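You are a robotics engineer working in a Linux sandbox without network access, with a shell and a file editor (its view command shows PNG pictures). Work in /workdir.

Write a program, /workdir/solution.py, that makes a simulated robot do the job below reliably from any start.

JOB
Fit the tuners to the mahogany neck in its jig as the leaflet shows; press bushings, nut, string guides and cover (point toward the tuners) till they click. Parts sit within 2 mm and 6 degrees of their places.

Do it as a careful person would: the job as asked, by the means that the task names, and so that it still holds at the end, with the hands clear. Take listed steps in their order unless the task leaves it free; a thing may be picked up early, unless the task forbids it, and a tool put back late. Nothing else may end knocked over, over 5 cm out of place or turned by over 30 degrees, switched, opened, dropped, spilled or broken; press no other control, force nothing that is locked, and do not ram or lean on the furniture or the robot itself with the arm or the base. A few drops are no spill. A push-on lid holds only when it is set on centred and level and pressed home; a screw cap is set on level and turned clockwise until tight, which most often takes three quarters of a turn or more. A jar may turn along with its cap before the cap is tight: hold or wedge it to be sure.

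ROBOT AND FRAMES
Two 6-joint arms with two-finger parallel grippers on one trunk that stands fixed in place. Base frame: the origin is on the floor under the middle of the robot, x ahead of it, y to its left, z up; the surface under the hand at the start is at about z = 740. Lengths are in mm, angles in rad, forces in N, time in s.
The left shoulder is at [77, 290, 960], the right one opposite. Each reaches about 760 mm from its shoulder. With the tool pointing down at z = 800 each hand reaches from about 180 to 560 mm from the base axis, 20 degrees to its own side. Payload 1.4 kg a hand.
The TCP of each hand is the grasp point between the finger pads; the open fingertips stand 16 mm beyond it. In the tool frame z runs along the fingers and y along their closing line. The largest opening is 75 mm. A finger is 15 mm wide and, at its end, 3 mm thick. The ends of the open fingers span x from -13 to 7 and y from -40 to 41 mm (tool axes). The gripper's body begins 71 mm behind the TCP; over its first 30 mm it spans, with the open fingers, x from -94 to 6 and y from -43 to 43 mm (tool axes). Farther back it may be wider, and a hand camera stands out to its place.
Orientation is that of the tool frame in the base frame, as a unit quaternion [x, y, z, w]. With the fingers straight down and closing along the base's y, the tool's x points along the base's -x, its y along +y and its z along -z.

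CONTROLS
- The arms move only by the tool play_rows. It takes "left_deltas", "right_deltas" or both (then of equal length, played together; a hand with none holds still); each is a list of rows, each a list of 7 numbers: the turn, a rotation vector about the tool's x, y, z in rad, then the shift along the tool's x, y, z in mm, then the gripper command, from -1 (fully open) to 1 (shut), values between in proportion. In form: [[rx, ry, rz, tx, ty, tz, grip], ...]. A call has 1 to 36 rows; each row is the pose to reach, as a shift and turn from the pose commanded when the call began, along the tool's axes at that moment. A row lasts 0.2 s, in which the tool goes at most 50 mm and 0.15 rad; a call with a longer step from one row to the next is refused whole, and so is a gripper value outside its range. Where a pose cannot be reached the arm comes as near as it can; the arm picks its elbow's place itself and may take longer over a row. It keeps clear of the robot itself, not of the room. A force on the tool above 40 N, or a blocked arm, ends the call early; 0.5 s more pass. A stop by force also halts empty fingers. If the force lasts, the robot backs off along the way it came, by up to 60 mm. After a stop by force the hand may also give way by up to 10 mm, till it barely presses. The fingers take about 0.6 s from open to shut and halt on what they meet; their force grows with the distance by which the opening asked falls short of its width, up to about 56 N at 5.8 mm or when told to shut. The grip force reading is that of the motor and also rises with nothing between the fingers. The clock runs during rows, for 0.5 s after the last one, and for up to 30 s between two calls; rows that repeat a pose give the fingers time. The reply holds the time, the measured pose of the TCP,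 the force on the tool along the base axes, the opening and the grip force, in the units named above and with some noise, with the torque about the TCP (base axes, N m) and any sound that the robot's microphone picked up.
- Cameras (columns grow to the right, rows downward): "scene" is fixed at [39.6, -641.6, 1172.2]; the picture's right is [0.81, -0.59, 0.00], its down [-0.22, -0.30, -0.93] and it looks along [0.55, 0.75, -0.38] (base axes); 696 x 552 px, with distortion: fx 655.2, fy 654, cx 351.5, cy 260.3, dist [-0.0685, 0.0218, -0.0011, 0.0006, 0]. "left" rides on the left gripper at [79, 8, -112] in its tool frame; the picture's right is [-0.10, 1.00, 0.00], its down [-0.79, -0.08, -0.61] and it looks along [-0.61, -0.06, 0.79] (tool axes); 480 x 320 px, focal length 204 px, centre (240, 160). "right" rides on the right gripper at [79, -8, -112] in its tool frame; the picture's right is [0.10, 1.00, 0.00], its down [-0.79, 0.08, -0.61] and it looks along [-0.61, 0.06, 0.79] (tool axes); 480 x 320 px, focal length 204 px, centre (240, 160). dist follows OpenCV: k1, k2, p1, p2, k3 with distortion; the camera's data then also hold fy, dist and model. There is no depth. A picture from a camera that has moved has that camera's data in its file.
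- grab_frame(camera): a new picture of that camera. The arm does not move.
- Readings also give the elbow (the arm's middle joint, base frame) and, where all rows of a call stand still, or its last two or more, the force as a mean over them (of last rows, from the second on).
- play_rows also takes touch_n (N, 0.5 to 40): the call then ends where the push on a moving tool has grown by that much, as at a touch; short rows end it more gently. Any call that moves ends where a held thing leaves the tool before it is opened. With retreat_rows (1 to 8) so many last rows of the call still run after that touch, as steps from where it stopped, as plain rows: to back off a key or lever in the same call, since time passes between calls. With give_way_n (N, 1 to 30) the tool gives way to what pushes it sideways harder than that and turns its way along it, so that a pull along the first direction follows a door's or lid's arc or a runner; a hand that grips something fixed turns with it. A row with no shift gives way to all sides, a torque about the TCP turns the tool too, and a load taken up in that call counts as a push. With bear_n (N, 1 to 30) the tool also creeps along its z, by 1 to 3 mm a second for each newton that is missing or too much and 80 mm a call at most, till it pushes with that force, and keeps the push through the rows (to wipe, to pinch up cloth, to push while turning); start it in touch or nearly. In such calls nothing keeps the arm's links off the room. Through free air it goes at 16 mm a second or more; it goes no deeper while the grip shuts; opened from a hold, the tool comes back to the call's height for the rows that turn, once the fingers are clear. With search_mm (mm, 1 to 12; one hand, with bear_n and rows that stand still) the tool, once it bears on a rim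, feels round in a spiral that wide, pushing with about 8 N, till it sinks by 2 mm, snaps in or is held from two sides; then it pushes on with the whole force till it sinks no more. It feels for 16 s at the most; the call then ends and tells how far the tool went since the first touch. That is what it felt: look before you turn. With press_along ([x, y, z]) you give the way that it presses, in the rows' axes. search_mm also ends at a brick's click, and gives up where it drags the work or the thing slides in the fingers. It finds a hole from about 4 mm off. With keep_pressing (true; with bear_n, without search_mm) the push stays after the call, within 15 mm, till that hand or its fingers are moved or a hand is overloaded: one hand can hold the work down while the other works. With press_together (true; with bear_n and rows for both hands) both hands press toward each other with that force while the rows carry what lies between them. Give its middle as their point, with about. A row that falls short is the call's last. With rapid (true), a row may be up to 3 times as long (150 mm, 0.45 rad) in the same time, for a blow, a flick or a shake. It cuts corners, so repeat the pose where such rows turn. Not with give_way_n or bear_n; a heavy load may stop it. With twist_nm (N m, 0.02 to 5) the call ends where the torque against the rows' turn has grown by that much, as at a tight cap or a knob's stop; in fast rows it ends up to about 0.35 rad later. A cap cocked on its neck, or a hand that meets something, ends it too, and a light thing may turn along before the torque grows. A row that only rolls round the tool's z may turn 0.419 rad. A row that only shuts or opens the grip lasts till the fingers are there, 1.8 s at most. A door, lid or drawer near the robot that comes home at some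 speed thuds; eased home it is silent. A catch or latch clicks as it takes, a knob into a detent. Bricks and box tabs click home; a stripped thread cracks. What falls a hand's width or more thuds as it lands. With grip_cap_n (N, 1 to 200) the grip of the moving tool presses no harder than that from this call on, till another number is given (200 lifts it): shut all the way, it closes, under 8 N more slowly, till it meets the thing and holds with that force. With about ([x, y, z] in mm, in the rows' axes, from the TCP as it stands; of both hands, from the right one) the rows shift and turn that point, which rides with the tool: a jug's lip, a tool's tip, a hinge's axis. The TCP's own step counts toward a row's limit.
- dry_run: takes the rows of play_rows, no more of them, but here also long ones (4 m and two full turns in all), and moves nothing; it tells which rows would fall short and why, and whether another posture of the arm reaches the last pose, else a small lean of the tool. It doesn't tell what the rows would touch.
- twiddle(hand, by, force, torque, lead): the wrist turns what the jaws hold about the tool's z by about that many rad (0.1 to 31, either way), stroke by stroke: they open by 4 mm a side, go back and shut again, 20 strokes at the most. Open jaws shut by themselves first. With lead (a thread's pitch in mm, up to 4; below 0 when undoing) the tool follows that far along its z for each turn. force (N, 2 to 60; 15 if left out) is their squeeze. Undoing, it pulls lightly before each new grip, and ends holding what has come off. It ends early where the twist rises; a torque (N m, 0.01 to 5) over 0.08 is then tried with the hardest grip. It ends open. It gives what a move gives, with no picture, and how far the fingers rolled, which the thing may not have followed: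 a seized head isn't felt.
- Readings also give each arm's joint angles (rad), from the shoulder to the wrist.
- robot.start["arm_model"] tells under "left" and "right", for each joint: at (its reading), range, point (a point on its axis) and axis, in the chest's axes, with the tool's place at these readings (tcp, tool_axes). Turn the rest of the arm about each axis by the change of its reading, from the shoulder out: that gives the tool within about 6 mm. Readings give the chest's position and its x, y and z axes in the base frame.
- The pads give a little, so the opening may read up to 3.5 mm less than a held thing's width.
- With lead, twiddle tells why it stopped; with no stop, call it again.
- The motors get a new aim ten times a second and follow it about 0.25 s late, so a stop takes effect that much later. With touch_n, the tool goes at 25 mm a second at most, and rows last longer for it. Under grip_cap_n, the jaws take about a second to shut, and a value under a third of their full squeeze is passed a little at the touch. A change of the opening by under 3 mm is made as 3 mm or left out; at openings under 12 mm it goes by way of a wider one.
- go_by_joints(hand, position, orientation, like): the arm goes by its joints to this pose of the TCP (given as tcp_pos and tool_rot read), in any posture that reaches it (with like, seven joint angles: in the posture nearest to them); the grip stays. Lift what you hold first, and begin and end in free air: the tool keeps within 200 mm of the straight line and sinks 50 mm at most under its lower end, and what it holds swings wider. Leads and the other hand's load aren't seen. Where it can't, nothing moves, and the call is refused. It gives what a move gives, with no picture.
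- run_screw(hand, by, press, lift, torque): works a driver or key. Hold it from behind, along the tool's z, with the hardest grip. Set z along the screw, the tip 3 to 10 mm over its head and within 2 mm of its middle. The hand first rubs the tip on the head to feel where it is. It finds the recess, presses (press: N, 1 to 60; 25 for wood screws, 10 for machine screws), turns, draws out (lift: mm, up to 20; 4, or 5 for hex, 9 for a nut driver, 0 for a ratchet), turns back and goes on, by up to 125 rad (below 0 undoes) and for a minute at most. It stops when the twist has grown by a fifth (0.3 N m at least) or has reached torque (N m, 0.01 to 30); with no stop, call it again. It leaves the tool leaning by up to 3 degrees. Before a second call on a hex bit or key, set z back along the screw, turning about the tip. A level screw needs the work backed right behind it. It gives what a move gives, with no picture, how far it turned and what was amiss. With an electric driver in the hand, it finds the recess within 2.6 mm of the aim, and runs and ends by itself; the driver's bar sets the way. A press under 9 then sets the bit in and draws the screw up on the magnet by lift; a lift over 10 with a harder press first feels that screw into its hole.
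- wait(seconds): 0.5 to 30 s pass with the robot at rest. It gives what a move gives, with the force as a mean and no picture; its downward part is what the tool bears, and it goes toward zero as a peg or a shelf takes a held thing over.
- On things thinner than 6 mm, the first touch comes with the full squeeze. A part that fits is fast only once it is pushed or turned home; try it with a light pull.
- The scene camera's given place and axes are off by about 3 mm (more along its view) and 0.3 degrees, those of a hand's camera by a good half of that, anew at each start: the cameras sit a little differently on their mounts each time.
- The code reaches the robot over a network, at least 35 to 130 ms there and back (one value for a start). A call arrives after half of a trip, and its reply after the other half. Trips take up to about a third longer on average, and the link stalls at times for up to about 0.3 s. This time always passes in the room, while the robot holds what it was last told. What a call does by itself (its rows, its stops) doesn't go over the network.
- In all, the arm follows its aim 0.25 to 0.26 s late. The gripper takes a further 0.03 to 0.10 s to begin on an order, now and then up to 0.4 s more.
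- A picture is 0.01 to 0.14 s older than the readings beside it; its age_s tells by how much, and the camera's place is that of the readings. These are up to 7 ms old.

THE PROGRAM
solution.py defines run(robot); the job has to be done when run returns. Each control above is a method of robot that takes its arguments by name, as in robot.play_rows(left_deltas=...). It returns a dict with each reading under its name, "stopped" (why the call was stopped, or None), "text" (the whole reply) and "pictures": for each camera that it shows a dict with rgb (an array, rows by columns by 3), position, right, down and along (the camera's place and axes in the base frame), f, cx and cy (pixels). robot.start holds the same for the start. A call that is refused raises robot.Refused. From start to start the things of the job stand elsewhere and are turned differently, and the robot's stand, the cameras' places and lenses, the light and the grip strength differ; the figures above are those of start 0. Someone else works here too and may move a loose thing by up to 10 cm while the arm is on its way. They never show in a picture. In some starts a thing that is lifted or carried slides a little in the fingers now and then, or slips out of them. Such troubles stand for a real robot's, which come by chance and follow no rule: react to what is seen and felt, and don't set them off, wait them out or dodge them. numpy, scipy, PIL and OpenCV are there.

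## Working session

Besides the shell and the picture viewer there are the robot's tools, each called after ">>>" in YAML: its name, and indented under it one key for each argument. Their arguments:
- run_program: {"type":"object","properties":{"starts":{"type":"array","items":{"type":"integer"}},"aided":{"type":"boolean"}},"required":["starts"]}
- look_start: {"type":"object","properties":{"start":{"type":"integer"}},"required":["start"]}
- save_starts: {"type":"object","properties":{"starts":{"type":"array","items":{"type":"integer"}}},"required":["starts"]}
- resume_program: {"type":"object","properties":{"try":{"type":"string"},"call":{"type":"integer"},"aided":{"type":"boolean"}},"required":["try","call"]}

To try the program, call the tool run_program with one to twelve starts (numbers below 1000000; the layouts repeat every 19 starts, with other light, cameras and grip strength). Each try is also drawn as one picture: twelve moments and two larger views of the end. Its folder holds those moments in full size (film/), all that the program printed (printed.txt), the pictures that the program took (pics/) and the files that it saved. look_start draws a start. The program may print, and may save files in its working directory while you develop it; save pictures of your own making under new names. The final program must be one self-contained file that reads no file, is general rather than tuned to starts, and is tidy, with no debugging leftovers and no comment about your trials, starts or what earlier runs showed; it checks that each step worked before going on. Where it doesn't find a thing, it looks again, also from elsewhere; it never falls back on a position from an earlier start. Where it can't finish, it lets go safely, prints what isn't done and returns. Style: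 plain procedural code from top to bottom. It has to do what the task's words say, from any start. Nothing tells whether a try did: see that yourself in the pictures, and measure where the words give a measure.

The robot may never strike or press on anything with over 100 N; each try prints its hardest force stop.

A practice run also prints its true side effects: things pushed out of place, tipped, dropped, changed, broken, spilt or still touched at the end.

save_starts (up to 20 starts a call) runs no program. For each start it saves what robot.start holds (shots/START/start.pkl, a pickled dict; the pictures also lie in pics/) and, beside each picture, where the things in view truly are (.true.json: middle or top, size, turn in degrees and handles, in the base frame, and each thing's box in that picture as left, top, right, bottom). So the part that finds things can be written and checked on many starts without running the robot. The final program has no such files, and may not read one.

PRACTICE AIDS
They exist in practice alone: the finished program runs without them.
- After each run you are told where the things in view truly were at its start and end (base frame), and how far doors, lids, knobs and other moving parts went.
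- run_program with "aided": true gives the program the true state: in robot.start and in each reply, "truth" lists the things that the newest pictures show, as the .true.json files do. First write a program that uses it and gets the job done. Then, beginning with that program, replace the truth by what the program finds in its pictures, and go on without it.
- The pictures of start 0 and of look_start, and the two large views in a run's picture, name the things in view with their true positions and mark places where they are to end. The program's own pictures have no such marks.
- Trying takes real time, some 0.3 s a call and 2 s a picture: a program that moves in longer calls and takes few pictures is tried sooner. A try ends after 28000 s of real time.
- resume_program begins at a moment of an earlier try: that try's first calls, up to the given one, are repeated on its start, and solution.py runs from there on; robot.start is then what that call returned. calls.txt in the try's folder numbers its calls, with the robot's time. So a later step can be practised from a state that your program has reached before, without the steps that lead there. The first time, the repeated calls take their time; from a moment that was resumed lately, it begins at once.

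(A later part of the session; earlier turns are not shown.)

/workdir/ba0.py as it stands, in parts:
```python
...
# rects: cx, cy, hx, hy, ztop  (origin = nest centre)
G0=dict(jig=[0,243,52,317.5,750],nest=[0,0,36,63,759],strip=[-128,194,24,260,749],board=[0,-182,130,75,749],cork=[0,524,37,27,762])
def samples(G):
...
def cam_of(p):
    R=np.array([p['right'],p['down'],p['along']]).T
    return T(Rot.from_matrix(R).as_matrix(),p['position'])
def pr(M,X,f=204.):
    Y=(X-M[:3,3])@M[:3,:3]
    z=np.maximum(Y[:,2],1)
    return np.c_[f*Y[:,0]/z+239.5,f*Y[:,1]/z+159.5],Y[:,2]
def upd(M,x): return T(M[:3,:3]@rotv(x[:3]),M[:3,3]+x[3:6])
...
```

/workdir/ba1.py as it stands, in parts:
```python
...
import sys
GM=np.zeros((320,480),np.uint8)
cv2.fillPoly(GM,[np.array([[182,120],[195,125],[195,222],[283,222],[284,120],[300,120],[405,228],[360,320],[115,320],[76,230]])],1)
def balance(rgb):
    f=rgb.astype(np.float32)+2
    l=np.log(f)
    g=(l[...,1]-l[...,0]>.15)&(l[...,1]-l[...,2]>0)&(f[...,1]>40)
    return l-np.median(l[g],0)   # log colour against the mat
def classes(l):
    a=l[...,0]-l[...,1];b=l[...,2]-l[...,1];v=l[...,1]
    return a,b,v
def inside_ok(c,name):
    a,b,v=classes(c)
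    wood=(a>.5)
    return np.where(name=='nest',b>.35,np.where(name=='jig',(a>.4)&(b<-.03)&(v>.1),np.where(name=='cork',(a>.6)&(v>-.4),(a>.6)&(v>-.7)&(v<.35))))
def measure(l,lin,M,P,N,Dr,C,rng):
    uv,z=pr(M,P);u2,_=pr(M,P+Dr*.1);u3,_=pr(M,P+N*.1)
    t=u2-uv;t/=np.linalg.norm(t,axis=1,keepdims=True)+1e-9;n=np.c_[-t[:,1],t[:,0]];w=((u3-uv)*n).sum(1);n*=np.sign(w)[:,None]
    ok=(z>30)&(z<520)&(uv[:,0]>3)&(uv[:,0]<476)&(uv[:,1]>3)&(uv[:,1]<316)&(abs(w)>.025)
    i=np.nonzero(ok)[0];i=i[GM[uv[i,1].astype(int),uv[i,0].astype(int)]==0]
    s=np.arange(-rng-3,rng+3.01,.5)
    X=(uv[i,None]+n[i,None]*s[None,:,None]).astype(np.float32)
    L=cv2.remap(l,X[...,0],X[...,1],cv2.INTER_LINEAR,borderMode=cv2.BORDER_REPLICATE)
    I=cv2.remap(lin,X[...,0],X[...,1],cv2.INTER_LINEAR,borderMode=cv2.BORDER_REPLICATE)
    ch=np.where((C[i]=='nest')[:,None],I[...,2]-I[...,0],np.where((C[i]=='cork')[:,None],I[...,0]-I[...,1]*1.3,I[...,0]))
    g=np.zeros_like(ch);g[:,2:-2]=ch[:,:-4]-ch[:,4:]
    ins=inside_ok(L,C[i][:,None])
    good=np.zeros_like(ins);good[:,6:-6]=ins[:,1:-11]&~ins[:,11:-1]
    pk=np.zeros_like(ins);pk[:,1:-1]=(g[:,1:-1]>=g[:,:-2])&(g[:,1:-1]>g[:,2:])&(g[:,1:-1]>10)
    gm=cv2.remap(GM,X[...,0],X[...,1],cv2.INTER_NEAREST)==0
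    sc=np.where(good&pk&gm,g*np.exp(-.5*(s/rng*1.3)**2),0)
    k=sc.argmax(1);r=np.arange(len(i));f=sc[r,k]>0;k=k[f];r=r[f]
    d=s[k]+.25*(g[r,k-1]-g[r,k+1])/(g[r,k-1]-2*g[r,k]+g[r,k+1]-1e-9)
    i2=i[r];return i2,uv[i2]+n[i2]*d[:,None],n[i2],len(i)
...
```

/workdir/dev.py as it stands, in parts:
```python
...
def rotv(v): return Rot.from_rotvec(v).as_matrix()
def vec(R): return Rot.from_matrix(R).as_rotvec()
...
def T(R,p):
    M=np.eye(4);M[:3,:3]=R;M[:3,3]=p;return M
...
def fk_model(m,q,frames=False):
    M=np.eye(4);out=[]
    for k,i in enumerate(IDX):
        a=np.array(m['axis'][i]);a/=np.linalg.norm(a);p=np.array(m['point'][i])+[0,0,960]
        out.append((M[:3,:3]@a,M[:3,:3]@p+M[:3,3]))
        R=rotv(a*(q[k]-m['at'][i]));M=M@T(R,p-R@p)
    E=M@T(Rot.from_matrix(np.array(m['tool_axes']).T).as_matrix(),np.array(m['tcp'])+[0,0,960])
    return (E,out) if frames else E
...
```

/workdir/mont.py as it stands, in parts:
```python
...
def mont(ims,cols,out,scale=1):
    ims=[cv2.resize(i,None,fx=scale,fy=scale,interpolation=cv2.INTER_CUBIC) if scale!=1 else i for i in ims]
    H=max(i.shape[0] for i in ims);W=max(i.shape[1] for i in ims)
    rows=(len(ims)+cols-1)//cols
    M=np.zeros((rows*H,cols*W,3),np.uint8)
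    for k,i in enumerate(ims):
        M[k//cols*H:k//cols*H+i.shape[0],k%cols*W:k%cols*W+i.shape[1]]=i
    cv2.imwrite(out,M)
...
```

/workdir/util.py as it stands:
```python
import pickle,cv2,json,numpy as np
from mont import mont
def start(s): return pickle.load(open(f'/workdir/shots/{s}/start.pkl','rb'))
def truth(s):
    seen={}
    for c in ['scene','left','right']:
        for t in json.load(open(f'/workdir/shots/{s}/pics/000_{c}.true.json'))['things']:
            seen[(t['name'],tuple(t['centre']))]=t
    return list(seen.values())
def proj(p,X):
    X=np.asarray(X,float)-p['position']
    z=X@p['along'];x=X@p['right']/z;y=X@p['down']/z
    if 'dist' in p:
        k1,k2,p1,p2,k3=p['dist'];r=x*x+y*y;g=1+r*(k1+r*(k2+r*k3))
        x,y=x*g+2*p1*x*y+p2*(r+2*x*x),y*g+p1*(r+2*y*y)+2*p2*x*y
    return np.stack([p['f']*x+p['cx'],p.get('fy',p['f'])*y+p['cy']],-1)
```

View /workdir/v/a.png

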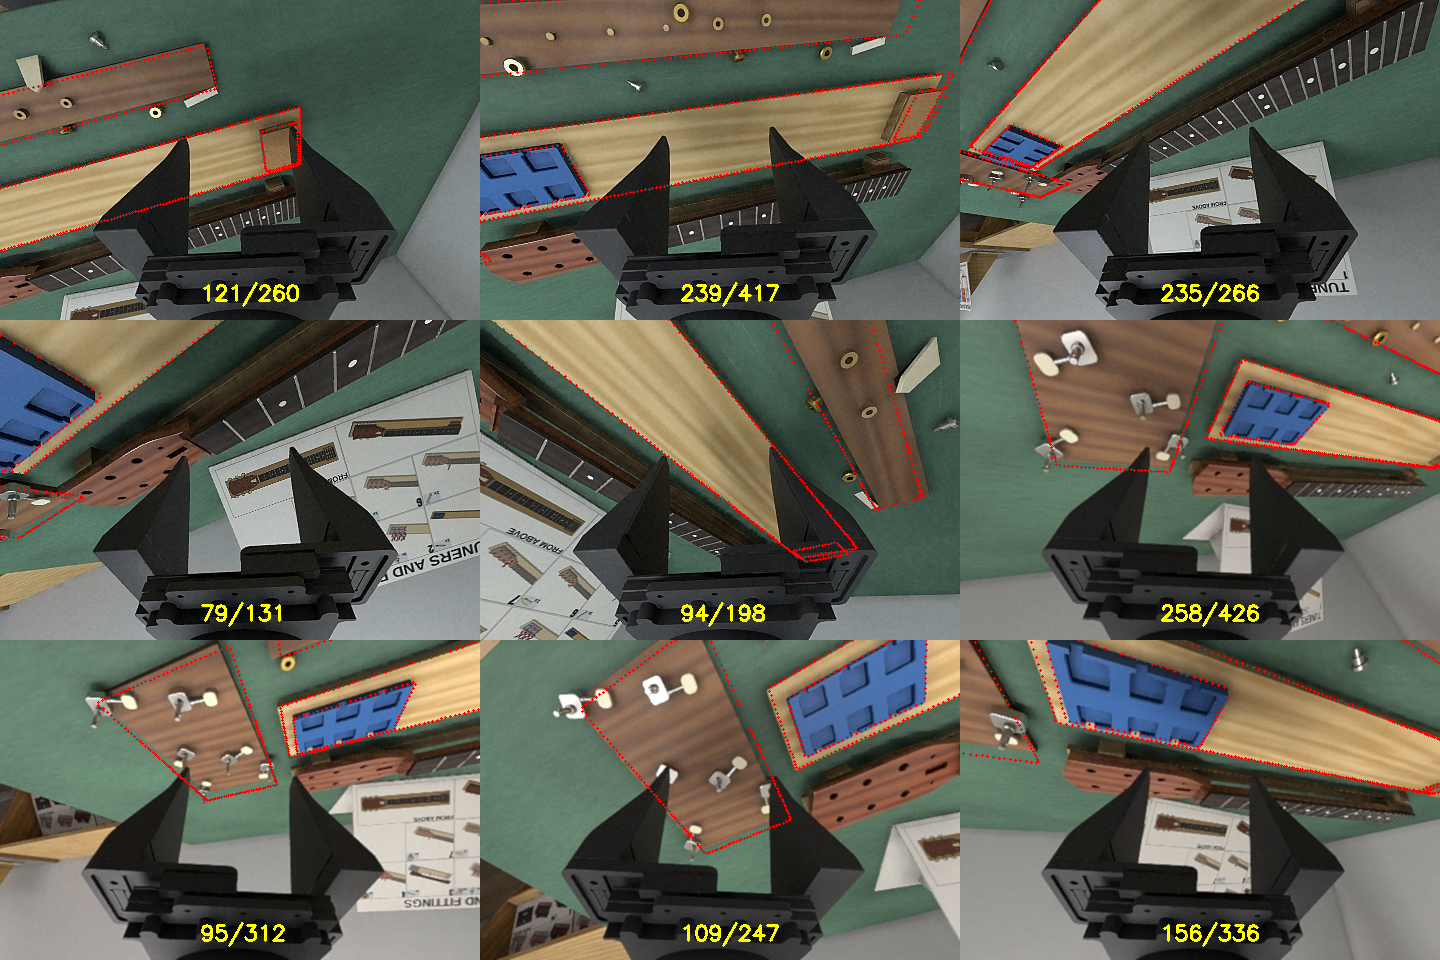

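```bash
cd /workdir; python3 - <<'E'
import re
s=open('ba0.py').read()
s=s.replace('''def pr(M,X,f=204.):
    Y=(X-M[:3,3])@M[:3,:3]
    z=np.maximum(Y[:,2],1)
    return np.c_[f*Y[:,0]/z+239.5,f*Y[:,1]/z+159.5],Y[:,2]''','''HAND=dict(f=204.,cx=240.,cy=160.)
def pr(M,X,p=HAND):
    Y=(X-M[:3,3])@M[:3,:3]
    z=np.maximum(Y[:,2],1);x=Y[:,0]/z;y=Y[:,1]/z
    if 'dist' in p:
        k1,k2,p1,p2,k3=p['dist'];r=np.minimum(x*x+y*y,2);g=1+r*(k1+r*(k2+r*k3))
        x,y=x*g+2*p1*x*y+p2*(r+2*x*x),y*g+p1*(r+2*y*y)+2*p2*x*y
    return np.c_[p['f']*x+p['cx']-.5,p.get('fy',p['f'])*y+p['cy']-.5],Y[:,2]''')
open('ba0.py','w').write(s)
s=open('ba1.py').read()
s=s.replace("def measure(l,lin,M,P,N,Dr,C,rng):\n    uv,z=pr(M,P);u2,_=pr(M,P+Dr*.1);u3,_=pr(M,P+N*.1)","def measure(l,lin,M,P,N,Dr,C,rng,K=HAND):\n    H,W=l.shape[:2];GM=GM0 if W==480 else np.zeros((H,W),np.uint8)\n    uv,z=pr(M,P,K);u2,_=pr(M,P+Dr*.1,K);u3,_=pr(M,P+N*.1,K)")
s=s.replace("(z<520)&(uv[:,0]>3)&(uv[:,0]<476)&(uv[:,1]>3)&(uv[:,1]<316)","(z<(520 if W==480 else 5000))&(uv[:,0]>3)&(uv[:,0]<W-4)&(uv[:,1]>3)&(uv[:,1]<H-4)")
s=s.replace("GM=np.zeros((320,480)","GM0=np.zeros((320,480)").replace("cv2.fillPoly(GM,","cv2.fillPoly(GM0,")
open('ba1.py','w').write(s)
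E
cat > ba2.py <<'E'
from ba1 import *
from scipy.sparse import lil_matrix
names=list(G0)
def geo(g): return {n:list(g[5*k:5*k+5]) for k,n in enumerate(names)}
def place(P,C,y):
    # y: origin x,y,yaw, strip dx,dy,dyaw, board dx,dy,dyaw
    P=P.copy()
    for n,d in (('strip',y[3:6]),('board',y[6:9])):
        m=C==n;c=np.array([G0[n][0],G0[n][1],0]);P[m]=(P[m]-c)@rotv([0,0,d[2]]).T+c+[d[0],d[1],0]
    return P@rotv([0,0,y[2]]).T+[y[0],y[1],0]
if __name__=='__main__':
  g0=np.concatenate([G0[n] for n in names]).astype(float)
  S=list(range(19));pics=[start(s)['pictures']['scene'] for s in S]
  Y=[]
  P,N,Dr,C=samples(G0)
  Ls=[(balance(p['rgb']),p['rgb'].astype(np.float32)) for p in pics]
  for s,p,(l,lin) in zip(S,pics,Ls):
    n=[t for t in truth(s) if 'neck' in t['name']][0]['centre']
    a,b,v=classes(l);jig=cv2.GaussianBlur(((a>.4)&(b<-.03)&(v>.25)).astype(np.float32),(0,0),1);br=((a>.6)&(v<.25)).astype(np.float32)
    best=[]
    gx,gy=np.meshgrid(np.linspace(-1,1,9),np.linspace(-1,1,41))
    def pts(nm): G=G0[nm];return np.c_[G[0]+G[2]*gx.ravel()*.97,G[1]+G[3]*gy.ravel()*.99,gx.ravel()*0+750]
    A=pts('jig');B=np.vstack([pts('strip'),pts('board')])
    for dx in range(-160,-60,3):
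      for dy in range(-290,-180,4):
        o=np.array([n[0]+dx,n[1]+dy,0]);sc=0
        for im,X in((jig,A),(br,B)):
            uv=pr(cam_of(p),X+o,p)[0].astype(np.float32);sc+=cv2.remap(im,uv[None,:,0],uv[None,:,1],1).mean()
        best.append((sc,o[0],o[1]))
    Y.append([*max(best)[1:],0,0,0,0,0,0,0]+[0]*6)
  x=np.r_[g0,np.ravel(Y)]
  for rng in (9,6,4,2.5,2):
    P,N,Dr,C=samples(geo(x));obs=[]
    for k,p in enumerate(pics):
        y=x[25+15*k:40+15*k];obs.append(measure(*Ls[k],upd(cam_of(p),y[9:]),place(P,C,y),N,Dr,C,rng,p))
    def res(x):
        P=samples(geo(x))[0];out=[(x[:25]-g0)/np.array([10,10,10,10,5, .01,.01,10,10,5, 10,10,10,10,.01, 10,10,10,10,.01, 10,10,10,10,10])]
        for k,p in enumerate(pics):
            y=x[25+15*k:40+15*k];i,q,n,_=obs[k]
            e=((pr(upd(cam_of(p),y[9:]),place(P[i],C[i],y),p)[0]-q)*n).sum(1)/max(rng/4,.4)
            out+=[np.sign(e)*np.sqrt(np.log1p(e*e))*.5,y[3:9]/[5,5,.02,5,5,.02],y[9:12]/.003,y[12:]/2]
        return np.concatenate(out)
    J=lil_matrix((len(res(x)),len(x)),dtype=int);J[:,:25]=1;r0=25
    for k in range(len(S)): m=len(obs[k][0])+12;J[r0:r0+m,25+15*k:40+15*k]=1;r0+=m
    for it in range(6):
        from scipy.optimize._numdiff import approx_derivative
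        Jm=approx_derivative(res,x,sparsity=J.tocsr(),abs_step=1e-5,method='2-point');r=res(x)
        x=x-np.linalg.solve((Jm.T@Jm).toarray()+1e-6*np.eye(len(x)),Jm.T@r)
  for n,v in geo(x).items(): print(n,np.array(v))
  for k in S:
    y=x[25+15*k:40+15*k].copy();y[[2,5,8,9,10,11]]*=57.3
    n=[t for t in truth(k) if 'neck' in t['name']][0]['centre']
    print(k,len(obs[k][0]),np.round(y[:9],1),np.round(np.array(n[:2])-y[:2]))
  pickle.dump(x,open('ba2.pkl','wb'))
E
time python3 ba2.py
```

```text
Traceback (most recent call last):
  File "/workdir/ba2.py", line 35, in <module>
    y=x[25+15*k:40+15*k];obs.append(measure(*Ls[k],upd(cam_of(p),y[9:]),place(P,C,y),N,Dr,C,rng,p))
                                    ~~~~~~~^^^^^^^^^^^^^^^^^^^^^^^^^^^^^^^^^^^^^^^^^^^^^^^^^^^^^^^
  File "/workdir/ba1.py", line 25, in measure
    L=cv2.remap(l,X[...,0],X[...,1],cv2.INTER_LINEAR,borderMode=cv2.BORDER_REPLICATE)
cv2.error: OpenCV(4.12.0) /io/opencv/modules/imgproc/src/imgwarp.cpp:1703: error: (-215:Assertion failed) !_map1.empty() in function 'remap'


real	0m5.805s
user	0m5.821s
sys	0m0.156s
```

```bash
cd /workdir; python3 - <<'E'
s=open('ba2.py').read()
s=s.replace("out+=[np.sign(e)*np.sqrt(np.log1p(e*e))*.5,","\n            if upw: Wt[k]=1/np.sqrt(1+e*e)\n            out+=[e*Wt[k]*.5,").replace("def res(x):","Wt={}\n    def res(x,upw=False):").replace("len(res(x))","len(res(x,True))").replace("        Jm=approx","        res(x,True);Jm=approx").replace("abs_step=1e-5","abs_step=1e-4")
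open('ba2.py','w').write(s)
E
time python3 ba2.py
```

```text
jig [ -1.68 231.36  51.64 316.15 754.62]
nest [  0.     0.    36.59  70.73 756.71]
strip [-129.15  193.95   23.66  260.11  749.  ]
board [  -0. -182.  130.   75.  749.]
cork [  0. 524.  37.  27. 762.]
0 129 [ 500.5 -252.1    0.2    0.     0.    -0.     0.     0.     0. ] [104. 462.]
1 129 [385.2 101.5   0.3   1.9  -0.    0.4  -0.   -0.   -0. ] [129. 165.]
2 239 [ 342.4 -161.8    0.2   -2.5    0.     0.     0.     0.     0. ] [141. 216.]
3 279 [447.9 -15.1  -0.3  -0.8  -0.   -0.1   0.   -0.    0. ] [116. 245.]
4 0 [393.9 709.6   0.1   0.    0.    0.    0.    0.    0. ] [ 124. -509.]
5 160 [ 444.1 -172.3   -0.2    0.     0.    -0.     0.     0.    -0. ] [154. 297.]
6 104 [ 495.1 -324.2    0.2    0.    -0.    -0.     0.     0.     0. ] [142. 550.]
7 44 [ 439.7 -870.7    0.4    0.    -0.     0.     0.     0.     0. ] [112. 968.]
8 151 [385.  -23.5  -0.2   0.    0.    0.    0.    0.    0. ] [135. 254.]
9 286 [535.9 -59.2  -0.1   0.    0.    0.    0.    0.    0. ] [125. 219.]
10 228 [437.6 -10.6   0.1   2.8  -0.   -0.3  -0.    0.   -0. ] [148. 212.]
11 318 [538.6  41.1  -0.1   0.3   0.    0.1   0.    0.    0. ] [124. 239.]
12 72 [ 541.  -319.2    0.2    0.     0.     0.     0.     0.     0. ] [124. 543.]
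13 223 [536.2 -14.5   0.2   0.    0.    0.    0.    0.    0. ] [116. 211.]
14 166 [534.5 -12.2   0.2   0.    0.    0.    0.    0.    0. ] [150. 240.]
15 119 [ 397.7 -192.1   -0.1    0.     0.     0.     0.     0.     0. ] [115. 238.]
16 283 [542.1 -70.5   0.   -0.   -0.   -0.    0.    0.    0. ] [136. 252.]
17 283 [451.  -63.1  -0.2  -0.   -0.   -0.    0.    0.    0. ] [108. 243.]
18 331 [444.5 -17.2  -0.2  -2.   -0.    0.1  -0.   -0.    0. ] [138. 240.]
real	0m10.356s
user	0m10.403s
sys	0m0.132s
```

```bash
cd /workdir; sed -i 's/(abs(w)>.025)/(abs(w)>(.025 if W==480 else .008))/' ba1.py; sed -i 's/y\[3:9\]\/\[5,5,.02,5,5,.02\]/(y[:2]-Y[k][:2])\/10,y[3:9]\/[5,5,.02,5,5,.02]/; s/len(obs\[k\]\[0\])+12/len(obs[k][0])+14/' ba2.py; cat >> ba2.py <<'E'
  ims=[]
  for k in [0,5,11,9]:
    p=pics[k];y=x[25+15*k:40+15*k];im=p['rgb'][:,:,::-1].copy();P=samples(geo(x))[0]
    for u,v in pr(upd(cam_of(p),y[9:]),place(P,C,y),p)[0]: cv2.circle(im,(int(u+.5),int(v+.5)),0,(0,0,255),-1)
    for u,v in obs[k][1]: cv2.circle(im,(int(u+.5),int(v+.5)),0,(255,255,0),-1)
    ims.append(im)
  mont(ims,2,'v/a.png')
E
time python3 ba2.py
```

```text
jig [ -1.74 221.41  51.41 299.66 757.67]
nest [ -0.     0.    36.65  64.35 759.72]
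strip [-129.58  194.     23.44  260.    749.  ]
board [   1.47 -177.77  131.46   79.23  749.  ]
cork [  0. 524.  37.  27. 762.]
0 225 [493.3 -63.7  -0.    1.3   0.   -0.1   0.    0.    0. ] [112. 274.]
1 135 [384.2  89.2   0.3  -0.    0.   -0.    0.    1.1   0.1] [130. 178.]
2 249 [ 341.8 -173.3    0.2   -1.5    0.    -0.     0.     0.     0. ] [141. 227.]
3 287 [447.5 -27.5  -0.4  -0.3  -0.    0.2   0.    0.    0. ] [117. 258.]
4 232 [394.4 -52.8  -0.    0.    0.    0.    0.    0.    0. ] [124. 254.]
5 184 [444.9 -57.   -0.1   0.    0.   -0.    0.4   0.   -0. ] [153. 182.]
6 200 [491.5 -48.5   0.1   1.   -0.    0.1   0.    0.    0. ] [145. 274.]
7 227 [ 438.1 -155.7    0.5    0.     0.     0.     0.     0.     0. ] [114. 253.]
8 161 [383.  -17.1  -0.2   0.    0.    0.    0.    0.    0. ] [137. 248.]
9 305 [535.3 -69.5  -0.1  -0.   -0.    0.    0.    0.    0. ] [126. 230.]
10 198 [435.8 -48.1   0.1  -0.    0.   -0.1   0.    0.   -0. ] [150. 249.]
11 314 [538.   35.4  -0.1   0.    0.    0.    0.    0.    0. ] [125. 245.]
12 126 [536.8 -42.    0.2   0.    0.    0.    0.    0.    0. ] [128. 266.]
13 222 [538.  -51.1  -0.2   0.    0.    0.    0.    0.    0. ] [114. 248.]
14 174 [530.1 -25.6   0.3   0.    0.    0.    0.    0.    0. ] [155. 254.]
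15 125 [ 397.5 -192.2   -0.1    0.     0.     0.     0.     0.     0. ] [115. 238.]
16 283 [541.6 -81.   -0.2  -0.   -0.   -0.    0.    0.    0. ] [136. 263.]
17 289 [449.4 -75.7  -0.2  -0.   -0.   -0.    0.    0.    0. ] [110. 256.]
18 322 [444.6 -27.7  -0.2  -0.9  -0.    0.1  -0.   -0.    0. ] [137. 251.]
real	0m10.812s
user	0m10.839s
sys	0m0.164s
```

View /workdir/v/a.png

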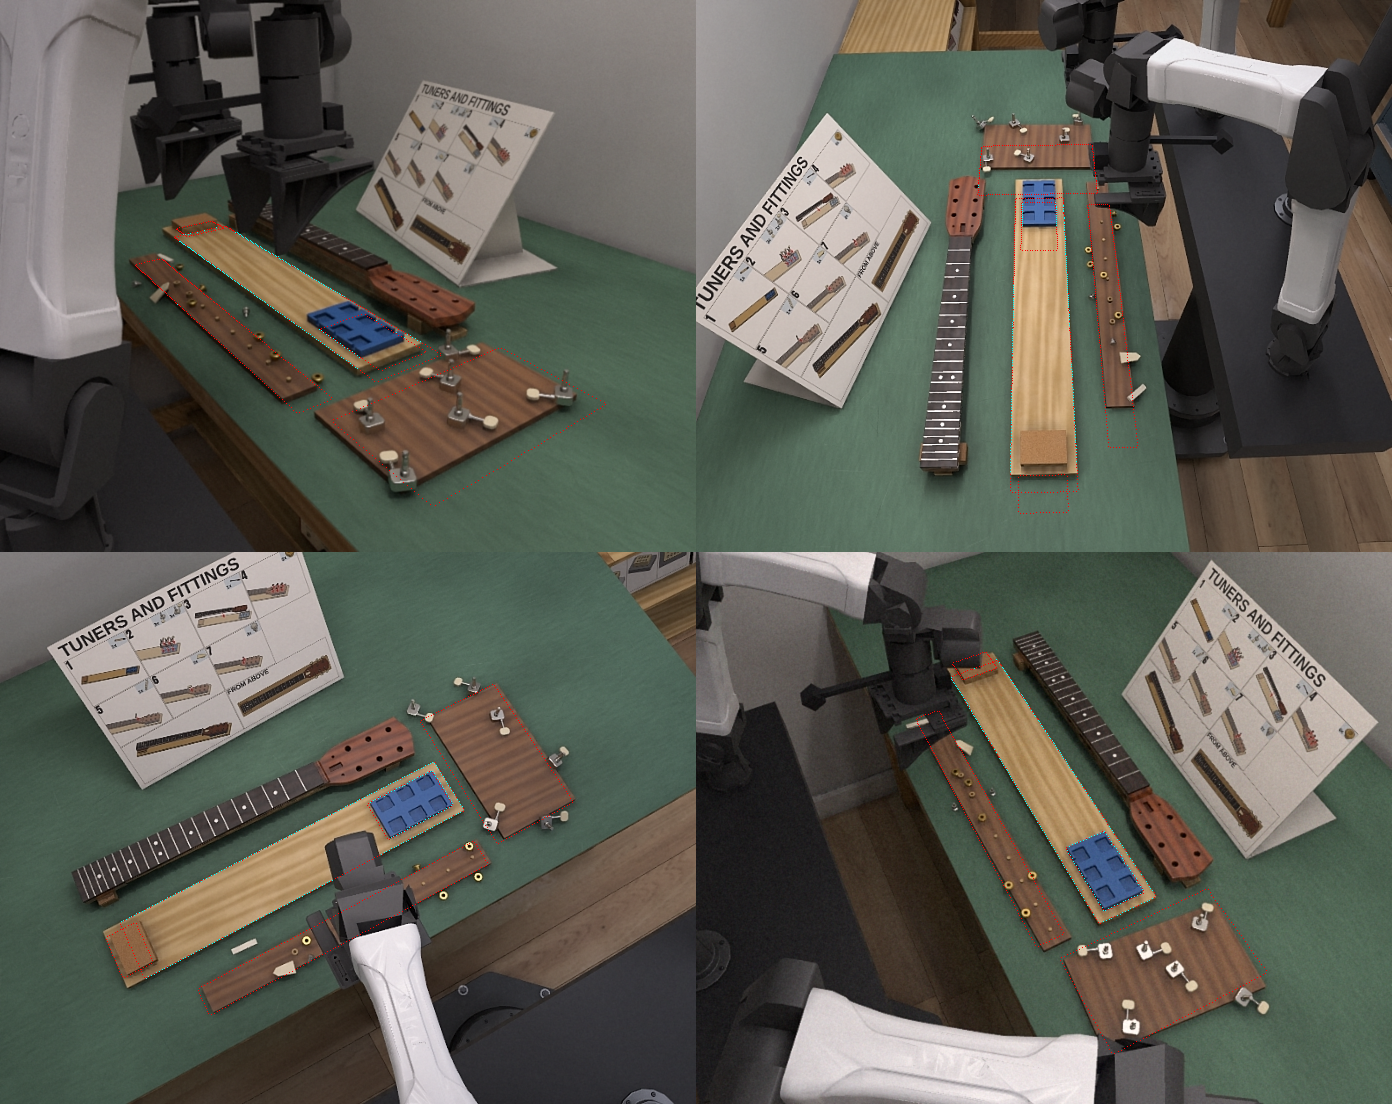

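```bash
cd /workdir; cat > t.py <<'E'
from ba2 import *
x=pickle.load(open('ba2.pkl','rb'))
for k in [2,3,9,11,14,16,17,18]:
    p=start(k)['pictures']['scene'];y=x[25+15*k:40+15*k];l=balance(p['rgb']);s=''
    for nm,X in dict(mat=[[-75,100,740],[-75,200,740]],jig=[[0,100,750],[20,200,750]],strip=[[-135,50,749],[-125,100,749]],board=[[0,-170,749],[50,-150,749]],nest=[[0,0,758],[0,30,758]]).items():
        X=np.array(X,float);X=X[0]+np.linspace(0,1,30)[:,None]*(X[1]-X[0])+[y[0],y[1],0]
        uv=pr(cam_of(p),X,p)[0].astype(int);c=np.median(l[uv[:,1],uv[:,0]],0)
        s+=' %s %s'%(nm,np.round(classes(c),2)) if nm!='mat' else str(np.median(p['rgb'][uv[:,1],uv[:,0]],0))
    print(k,s)
for s in (0,1,2,9):
    L=pickle.load(open(f'runs/004_start{s}/log.pkl','rb'))['log']
    if s==0: ims=[]
    ims+=[L[i]['pic']['rgb'][:,:,::-1] for i in (8,45,60)]
mont(ims,3,'v/a.png')
E
python3 t.py
```

```text
2 [41. 55. 43.] jig [ 0.45 -0.18  0.35] strip [ 0.56 -0.11 -0.43] board [ 0.56 -0.08 -0.1 ] nest [-0.2   0.65 -0.11]
3 [61.  72.5 59. ] jig [ 0.42 -0.17  0.43] strip [ 0.55 -0.12 -0.47] board [ 0.54 -0.09 -0.07] nest [-0.24  0.66 -0.16]
9 [73.  90.  74.5] jig [ 0.41 -0.15  0.49] strip [ 0.53 -0.07 -0.19] board [ 0.52 -0.05 -0.05] nest [-0.15  0.59  0.02]
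11 [77. 78. 79.] jig [ 0.42 -0.14  0.51] strip [ 0.33 -0.05 -0.04] board [ 0.53 -0.06 -0.03] nest [-0.06  0.57  0.09]
14 [101. 125. 101.] jig [ 0.36 -0.11  0.43] strip [ 0.53 -0.06 -0.22] board [ 0.54 -0.09 -0.27] nest [-0.19  0.62 -0.22]
16 [ 83.  110.   99.5] jig [ 0.43 -0.11  0.41] strip [ 0.55 -0.05 -0.15] board [ 0.55 -0.09 -0.12] nest [-0.16  0.6  -0.29]
17 [ 91. 112.  90.] jig [ 0.42 -0.14  0.43] strip [ 0.54 -0.08 -0.42] board [ 0.55 -0.07 -0.13] nest [-0.21  0.62 -0.07]
18 [70. 86. 69.] jig [ 0.43 -0.14  0.42] strip [ 0.53 -0.14 -0.32] board [ 0.57 -0.07 -0.15] nest [-0.23  0.64 -0.09]
```

View /workdir/v/a.png

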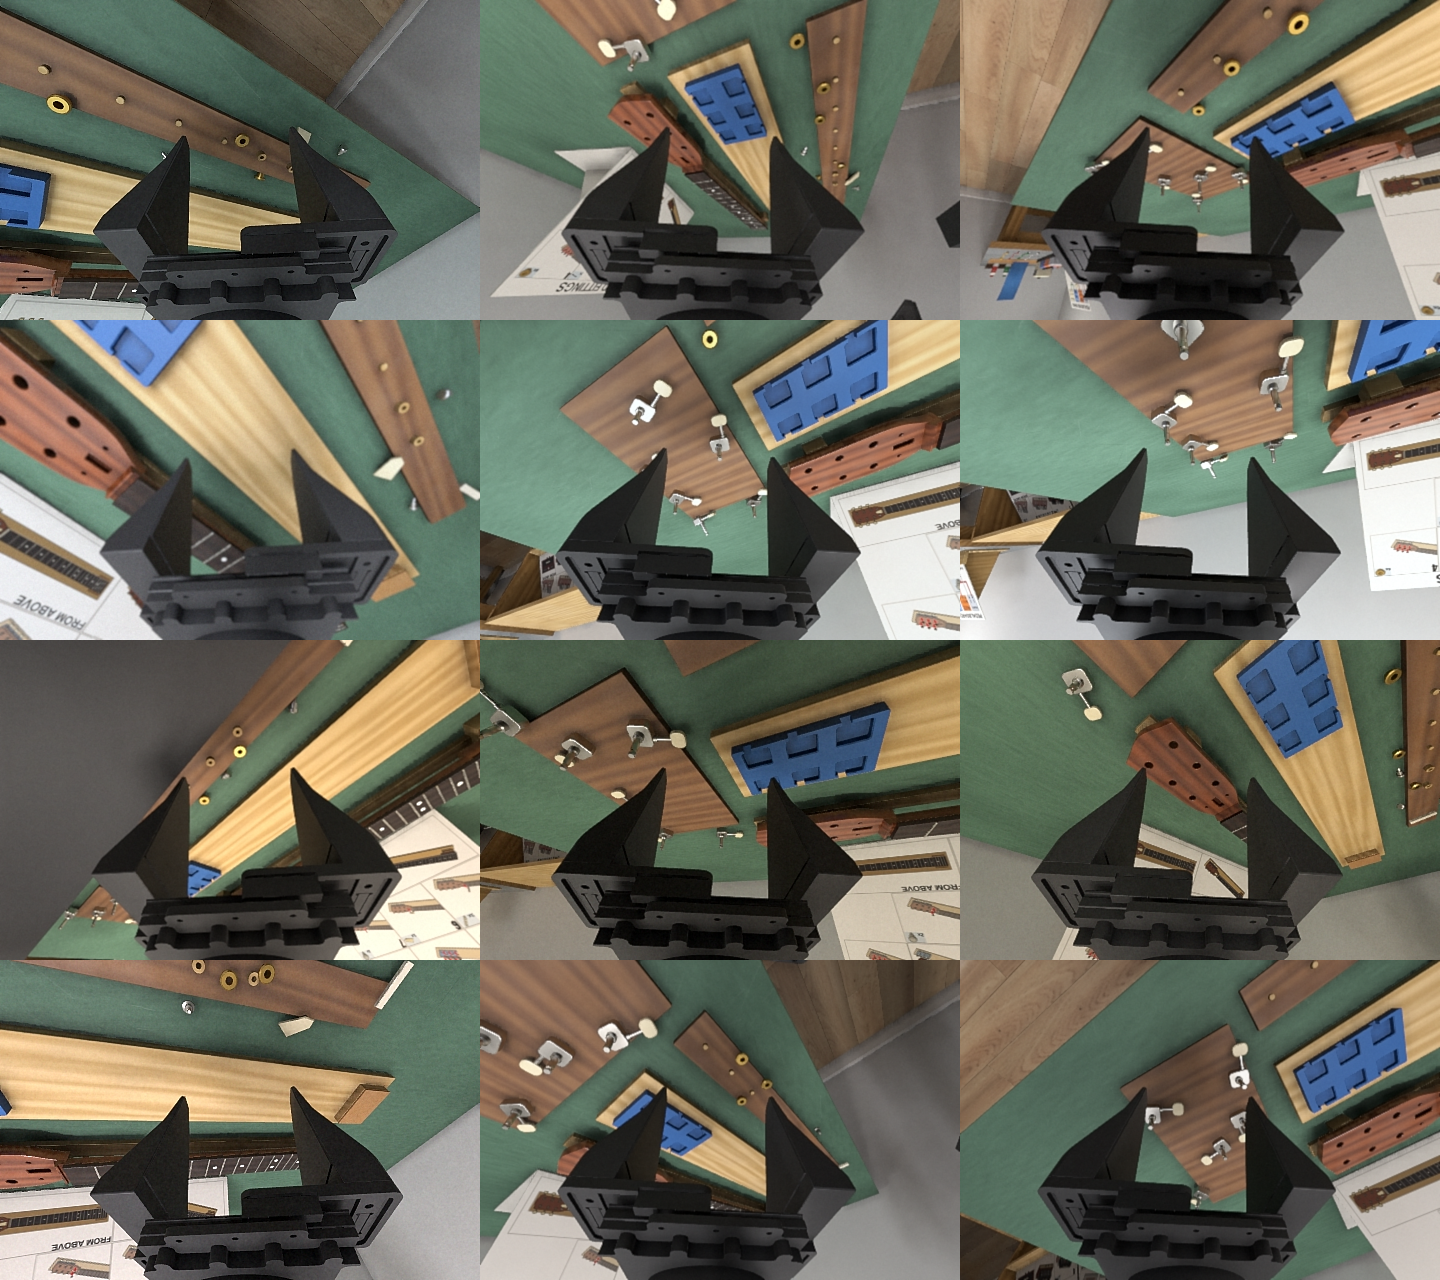

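```bash
cd /workdir; python3 - <<'E'
s=open('ba1.py').read()
s=s.replace("(a>.4)&(b<-.03)&(v>.1),np.where(name=='cork',(a>.6)&(v>-.4),(a>.6)&(v>-.7)&(v<.35))","(a>.25)&(b<-.03)&(v>-.1),np.where(name=='cork',(a>.45)&(v>-.4),(a>.36)&(v>-.8)&(v<.45))")
s=s.replace("ins[:,1:-11]&~ins[:,11:-1]","ins[:,1:-11]&(ch[:,11:-1]<.8*ch[:,1:-11])")
s=s.replace("I[...,0]-I[...,1]*1.3","I[...,0]")
open('ba1.py','w').write(s)
s=open('ba2.py').read()
s=s.replace("((a>.4)&(b<-.03)&(v>.25))","((a>.28)&(b<-.05)&(v>.15))").replace("((a>.6)&(v<.25))","((a>.42)&(v<.15))").replace("range(-160,-60,3)","range(-170,-90,3)").replace("range(-290,-180,4)","range(-290,-200,3)").replace("(9,6,4,2.5,2)","(9,7,5,4,2.5,2)")
open('ba2.py','w').write(s)
s=open('ba0.py').read()
s=s.replace("jig=[0,243,52,317.5,750],nest=[0,0,36,63,759],strip=[-128,194,24,260,749],board=[0,-182,130,75,749],cork=[0,524,37,27,762]","jig=[0,242,52,316,753],nest=[0,0,36,63,760],strip=[-129,194,24,260,749],board=[0,-182,130,75,749],cork=[0,519,37,27,768]")
open('ba0.py','w').write(s)
E
time python3 ba2.py
```

```text
jig [ -1.31 235.53  51.6  316.05 754.45]
nest [  0.     0.    36.93  69.31 758.54]
strip [-131.39  186.36   23.63  259.43  749.  ]
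board [   0.37 -189.17  129.37   74.58  749.  ]
cork [ -0.41 514.05  36.05  25.71 769.65]
0 676 [493.9 -23.1  -0.1   1.3  -1.6   0.   -9.5  -2.3  -0.6] [111. 233.]
1 471 [387.9  32.8   0.2   0.8  -0.9   0.    0.7   5.2  -2.1] [126. 234.]
2 652 [ 342.4 -167.6    0.2    0.3   -1.8    0.     1.6   -0.4    0.1] [141. 222.]
3 715 [446.6 -20.2  -0.4   1.5  -0.7  -0.1   1.9   1.8   0. ] [117. 250.]
4 705 [393.  -18.6  -0.   -7.5   7.7   0.4   1.6   0.3   0.1] [125. 220.]
5 676 [ 443.  -114.4   -0.1   -0.    -2.1    0.     0.8   -8.1   -0.8] [155. 239.]
6 630 [492.3 -13.5   0.2   0.9  -1.4   0.  -12.6   8.3  -0.6] [145. 239.]
7 700 [ 437.8 -114.2    0.5   -9.7    4.3   -0.8    2.1    0.2    0.1] [114. 211.]
8 405 [384.7 -23.4  -0.1  -2.9  12.4   0.5  -2.8   2.6   2.9] [135. 254.]
9 661 [536.9 -64.8  -0.2   3.   -6.    1.2  -3.6  -2.   -5.1] [124. 225.]
10 560 [437.  -15.8   0.1   0.8  -2.1  -0.1   1.7  -2.7   0. ] [149. 217.]
11 638 [538.4  35.4  -0.1   2.1  -0.6  -0.3   1.7  -2.    0.1] [125. 245.]
12 533 [538.8 -16.6   0.3   1.3  -0.7  -0.1  -5.4  -7.6   4.4] [126. 241.]
13 537 [539.  -16.7  -0.    1.7  -1.2   0.1   3.1   1.    0.1] [113. 214.]
14 577 [533.3 -18.2   0.2   1.5  -1.1   0.1   3.1   2.8  -4.9] [152. 246.]
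15 505 [ 397.2 -168.8   -0.1    0.7   -2.5   -0.    10.8   -5.7   -1.6] [116. 215.]
16 683 [541.6 -75.4  -0.1   1.6  -0.6   0.    2.1   5.1  -2.3] [136. 257.]
17 716 [449.6 -69.5  -0.3   1.1  -1.4  -0.    1.8   0.4  -0.1] [109. 249.]
18 745 [444.9 -22.7  -0.2   0.8  -1.5   0.    1.7   0.3   0. ] [137. 246.]
real	0m13.985s
user	0m13.907s
sys	0m0.272s
```

```bash
cd /workdir; sed -i 's/jig=\[0,242,52,316,753\],nest=\[0,0,36,63,760\],strip=\[-129,194,24,260,749\],board=\[0,-182,130,75,749\],cork=\[0,519,37,27,768\]/jig=[0,242,52,316,753],nest=[0,0,36,63,760],strip=[-130,193,24,260,749],board=[2,-182,130,75,749],cork=[0,520,36,26,769]/' ba0.py; cat > ba3.py <<'E'
from ba2 import *
from scipy.optimize._numdiff import approx_derivative
xs=pickle.load(open('ba2.pkl','rb'))
g0=np.concatenate([G0[n] for n in names]).astype(float)
S=[0,1,2,9];D={s:pickle.load(open(f'runs/004_start{s}/log.pkl','rb'))['log'] for s in S}
Y={s:xs[25+15*s:34+15*s]+[-1.3,-6.5,0,0,0,0,0,0,0] for s in S}
g=g0.copy();X={}
P,N,Dr,C=samples(geo(g))
for s in S:
    prev=None
    for k,e in enumerate(D[s]):
        M0=cam_of(e['pic'])
        if k==0: X[s,k]=np.zeros(6);continue
        SS=(place(P,C,Y[s]),N,Dr,C)
        rs=[fit(e['pic']['rgb'],M0,SS)]
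        if prev is not None and D[s][k-1]['cam']==e['cam']: rs.append(fit(e['pic']['rgb'],M0,SS,(16,10,6,3,2),M0@prev))
        rs=[r for r in rs if r]
        if not rs: continue
        r=max(rs,key=lambda r:(abs(r['e'])<1).sum());M=r['M']
        if (abs(r['e'])<1).sum()<60: continue
        prev=np.linalg.inv(M0)@M
        X[s,k]=np.r_[vec(M0[:3,:3].T@M[:3,:3]),M[:3,3]-M0[:3,3]]
for rng in (6,4,3,2,2):
    P,N,Dr,C=samples(geo(g));obs={}
    for (s,k),x in X.items():
        p=D[s][k]['pic'];obs[s,k]=measure(balance(p['rgb']),p['rgb'].astype(np.float32),upd(cam_of(p),x),place(P,C,Y[s]),N,Dr,C,rng,p)
    for it in range(3):
        n=25+9*len(S);H=np.zeros((n,n));b=np.zeros(n);back={}
        w=1/np.array([10,10,10,10,5, .01,.01,10,10,5, 10,10,10,.5,.01, 10,10,10,10,.01, 10,10,10,10,10]+[10,10,.02,5,5,.05,5,5,.05]*len(S))**2
        H+=np.diag(w);b+=w*np.r_[g-g0,np.concatenate([Y[s]*[0,0,1,1,1,1,1,1,1] for s in S])]
        Pg=[samples(geo(g+1e-3*np.eye(25)[j]))[0] for j in range(25)];P=samples(geo(g))[0];E=[];SD={}
        for (s,k),x in X.items():
            p=D[s][k]['pic'];M0=cam_of(p);i,q,nn,tot=obs[s,k]
            f=lambda P,y,x:((pr(upd(M0,x),place(P[i],C[i],y),p)[0]-q)*nn).sum(1)
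            e=f(P,Y[s],x);E.append(e)
            Ja=np.zeros((len(e),n));j0=25+9*S.index(s)
            for j in range(25): Ja[:,j]=(f(Pg[j],Y[s],x)-e)/1e-3
            for j in range(9): Ja[:,j0+j]=(f(P,Y[s]+1e-5*np.eye(9)[j],x)-e)/1e-5
            Jb=np.array([(f(P,Y[s],x+1e-5*np.eye(6)[j])-e)/1e-5 for j in range(6)]).T
            sg=max(rng/5,.3);W=.3/(sg*sg+e*e)
            pw=1/np.array([.003]*3+[2]*3 if k==0 else [.05]*3+[15]*3)**2
            Hb=Jb.T@(W[:,None]*Jb)+np.diag(pw);bb=Jb.T@(W*e)+pw*x;Hab=Ja.T@(W[:,None]*Jb);Hi=np.linalg.inv(Hb)
            H+=Ja.T@(W[:,None]*Ja)-Hab@Hi@Hab.T;b+=Ja.T@(W*e)-Hab@Hi@bb;back[s,k]=(Hi,Hab,bb);SD[s,k]=(Hb-np.diag(pw),(abs(e)<.7).sum(),tot)
        d=-np.linalg.solve(H,b);g+=d[:25]
        for j,s in enumerate(S): Y[s]=Y[s]+d[25+9*j:34+9*j]
        for key,(Hi,Hab,bb) in back.items(): X[key]=X[key]-Hi@(bb+Hab.T@d)
    print(rng,np.median(abs(np.concatenate(E))),len(np.concatenate(E)))
for n,v in geo(g).items(): print(n,np.array(v))
for s in S: print(s,Y[s]*[1,1,57.3,1,1,57.3,1,1,57.3],' '.join('%d'%(10*SD[k][1]/SD[k][2]) for k in SD if k[0]==s))
pickle.dump((g,Y,X,SD),open('ba3.pkl','wb'))
E
time python3 ba3.py
```

```text
Traceback (most recent call last):
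  File "/workdir/ba3.py", line 15, in <module>
    rs=[fit(e['pic']['rgb'],M0,SS)]
        ~~~^^^^^^^^^^^^^^^^^^^^^^^
  File "/workdir/ba1.py", line 41, in fit
    i,q,n,tot=measure(l,lin,upd(M0,x),P,N,Dr,C,rng)
              ~~~~~~~^^^^^^^^^^^^^^^^^^^^^^^^^^^^^^
  File "/workdir/ba1.py", line 25, in measure
    L=cv2.remap(l,X[...,0],X[...,1],cv2.INTER_LINEAR,borderMode=cv2.BORDER_REPLICATE)
cv2.error: OpenCV(4.12.0) /io/opencv/modules/imgproc/src/imgwarp.cpp:1703: error: (-215:Assertion failed) !_map1.empty() in function 'remap'


real	0m17.848s
user	0m17.522s
sys	0m0.500s
```

```bash
cd /workdir; sed -i 's/^    s=np.arange(-rng-3,rng+3.01,.5)/    if len(i)==0: return i,uv[i],n[i],1\n&/' ba1.py; time python3 ba3.py
```

```text
6 0.1627255283883808 75043
4 0.13907237019816265 74918
3 0.11819023368564366 74365
2 0.10640242910616889 73605
2 0.10410540864797983 73471
jig [  0.23 239.29  51.92 316.18 753.86]
nest [  0.     0.    35.62  61.99 765.03]
strip [-129.14  187.01   23.76  259.59  749.01]
board [  -0.97 -186.46  129.89   74.9   748.99]
cork [  0.47 518.01  36.1   25.96 770.  ]
0 [493.29 -18.66   0.28  -0.68   0.82   0.05  -7.56  -3.08  -0.52] 7 9 9 8 7 9 9 9 9 8 7 8 8 8 8 7 8 9 10 8 9 8 9 8 9 8 8 8 7 8 8 8 9 9 9 8 9 8 8 8 8 8 8 9 8 9 9 8 7 7 7 8 8 8 7 8 6 8 8 8 7 7 9 7 8 8 8 7 9 8 7 8
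1 [394.3   31.36   0.24  -0.13   0.73   0.     3.41   4.53  -2.16] 6 9 9 7 8 8 8 9 8 8 8 9 8 7 7 7 8 7 7 8 7 9 9 8 9 9 7 10 8 7 7 6 9 8 9 9 8 8 8 7 7 7 8 8 8 8 8 7 8 8 9 8 9 8 8 8 8 7 8 8 6 8 8 8 9 9 9 9 9 8 8 8 8
2 [ 345.02 -169.15    0.18   -0.52    0.7    -0.      4.47   -0.61    0.01] 1 8 8 8 8 8 3 6 6 8 9 8 8 8 9 3 9 8 8 9 9 7 8 7 8 8 9 9 9 8 8 8 8 8 8 7 6 3 6 6 8 8 8 8 8 8 9 9 9 9 9 6 6 8 9 9 9 9 9 9 9 9 8 9 9 9 8 8 8 9 9 8 6
9 [540.53 -69.26  -0.45   1.63  -3.71   1.27  -1.1   -1.92  -5.12] 8 8 8 8 8 6 8 9 8 8 9 7 8 7 8 8 8 9 7 8 8 10 8 7 9 8 7 8 8 8 8 8 8 7 7 7 7 8 7 8 8 7 8 8 8 8 7 8 8 7 7 7 7 7 8 9 9 7 7 7 8 8 8 7 8 8 8 8 9 8 8 8 7
real	0m43.256s
user	0m57.163s
sys	0m0.670s
```

```bash
cd /workdir
cat > km.py <<'E'
from ba2 import *
g,Y,X,SD=pickle.load(open('ba3.pkl','rb'))
def data(s):
    d=pickle.load(open(f'runs/004_start{s}/log.pkl','rb'));out={'left':[],'right':[]}
    for k,e in enumerate(d['log']):
        if k==0 or (s,k) not in X: continue
        h=e['cam'];M0=cam_of(e['pic']);M=upd(M0,X[s,k]);r=e['read']
        Tr=T(Rot.from_quat(r[h+'_tool_rot']).as_matrix(),r[h+'_tcp_pos'])
        out[h].append(dict(q=np.array(r[h+'_joint angles'])[IDX],Tr=Tr,M0=M0,M=M,H=SD[s,k][0],n=SD[s,k][1],f=np.r_[r[h+'_ft_force'],r[h+'_moment']],m=d['start']['arm_model'][h]))
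    return out
if __name__=='__main__':
  D={s:data(s) for s in [0,1,2,9]};pickle.dump(D,open('km.pkl','wb'))
  for s in D:
    for h,L in D[s].items():
        mo=np.array([np.linalg.inv(e['Tr'])@e['M0'] for e in L]);
        E=[]
        for e in L:
            sd=np.sqrt(np.diag(np.linalg.inv(e['H']+1e-6*np.eye(6))))
            if sd[3:].max()>1.0: continue
            Tt=e['M']@np.linalg.inv(e['M0'])@e['Tr']
            fk=fk_model(e['m'],e['q'])
            E.append(np.r_[e['q'],vec(Tt[:3,:3]@e['Tr'][:3,:3].T)*57.3,Tt[:3,3]-e['Tr'][:3,3],fk[:3,3]-e['Tr'][:3,3]])
        E=np.array(E);print(s,h,len(E),'mount',mo[:,:3,3].mean(0),mo[:,:3,3].std(0),'\n mean',E.mean(0)[6:],'\n sd',E.std(0)[6:])
        if s==0 and h=='left': print(np.round(E[:16,:12],1))
E
python3 km.py
```

```text
0 left 16 mount [  79.05    8.34 -112.23] [0.54 0.21 0.24] 
 mean [ 1.92 -2.35 -2.04  0.67 -2.26  2.41  0.03  0.03  0.03] 
 sd [0.43 0.98 0.58 2.7  1.91 2.18 0.24 0.26 0.3 ]
[[-0.2  0.5  1.6  1.   1.8 -0.3  1.7 -0.9 -2.3 -1.2  0.2  4.8]
 [-0.2  0.3  2.2  0.2  1.9  0.5  2.3 -0.4 -1.2 -5.1 -2.   6. ]
 [-0.2  0.5  1.9  0.8  1.5  0.1  2.3 -1.7 -2.4 -2.2  0.3  0.9]
 [ 0.1  0.3  2.1  0.6  1.8  0.5  2.2 -1.5 -2.  -1.5 -0.5  4.6]
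 [ 0.3  0.8  1.1  1.3  1.7  0.4  1.3 -2.7 -2.8  1.7 -4.3  0.9]
 [ 0.2  0.4  1.9  0.7  1.8  0.   2.2 -2.  -2.   0.3 -3.3  5. ]
 [-0.1  0.1  2.4  0.4  1.6 -0.7  2.2 -1.6 -1.9  1.3 -0.3  5.6]
 [-0.3  0.3  2.   0.4  1.3 -0.4  2.9 -1.6 -1.  -2.2  1.4  3.7]
 [ 0.3  0.8  1.2  1.1  1.5 -0.3  1.7 -2.7 -2.4  3.4 -2.   1.6]
 [ 0.3  1.   0.7  1.4  1.4 -0.2  1.8 -3.  -2.6  2.7 -2.5  0.4]
 [ 0.4  0.8  1.1  1.   1.  -0.9  1.9 -3.8 -1.9  3.  -4.6  0.8]
 [ 0.5  1.   0.9  1.   1.2 -0.3  1.8 -3.6 -1.6  4.8 -3.2  0.2]
 [ 0.6  0.7  1.6  0.3  1.4 -0.4  2.  -3.4 -0.9  3.5 -2.5  3.5]
 [ 0.4  0.4  1.8  1.1  1.6  0.   1.1 -2.8 -2.9  3.9 -3.8  0.4]
 [ 0.5  0.5  1.6  1.   1.4  1.6  2.  -3.3 -2.2 -1.2 -3.8 -0.7]
 [ 0.7  0.6  1.4  1.2  1.8  1.8  1.4 -2.7 -2.4 -0.4 -5.2  0.7]]
0 right 29 mount [  79.09   -7.9  -112.07] [0.23 0.21 0.16] 
 mean [-0.61 -0.92 -1.51  1.83 -1.84  1.91 -0.09  0.09  0.07] 
 sd [0.46 0.6  0.18 1.41 1.19 1.11 0.26 0.26 0.32]
1 left 24 mount [  79.08    7.25 -112.2 ] [0.44 0.28 0.18] 
 mean [ 0.88 -2.15  0.71  0.7  -2.29  1.45 -0.04  0.04 -0.04] 
 sd [0.69 0.67 0.44 1.63 1.87 2.03 0.34 0.23 0.27]
1 right 31 mount [  78.91   -7.6  -112.  ] [0.21 0.23 0.19] 
 mean [ 0.57 -1.12 -2.29  1.4   0.85  1.34  0.06  0.01  0.07] 
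 sd [0.6  0.71 0.21 2.04 1.66 1.31 0.23 0.28 0.3 ]
2 left 21 mount [  78.59    8.17 -112.12] [0.27 0.37 0.19] 
 mean [-1.73 -0.41 -1.22  1.13 -4.5  -0.98  0.02 -0.07  0.09] 
 sd [0.5  0.62 0.37 1.47 1.88 1.68 0.28 0.3  0.22]
2 right 27 mount [  79.16   -7.71 -112.13] [0.22 0.19 0.14] 
 mean [-0.89 -4.13  1.49  2.35  1.31  2.16  0.13  0.11  0.1 ] 
 sd [1.35 0.71 0.36 1.43 4.66 2.82 0.28 0.23 0.23]
9 left 16 mount [  79.08    7.05 -112.17] [0.55 0.28 0.26] 
 mean [ 0.25  3.08  0.99  2.24  7.88 -4.33 -0.01 -0.06 -0.06] 
 sd [0.93 0.27 0.37 1.97 4.64 3.07 0.31 0.28 0.45]
9 right 26 mount [  78.95   -7.55 -111.92] [0.24 0.21 0.16] 
 mean [-1.29 -0.53  2.84 -4.   -1.52  2.58 -0.17  0.09 -0.1 ] 
 sd [0.73 0.7  0.3  1.65 1.16 1.   0.25 0.3  0.29]
```

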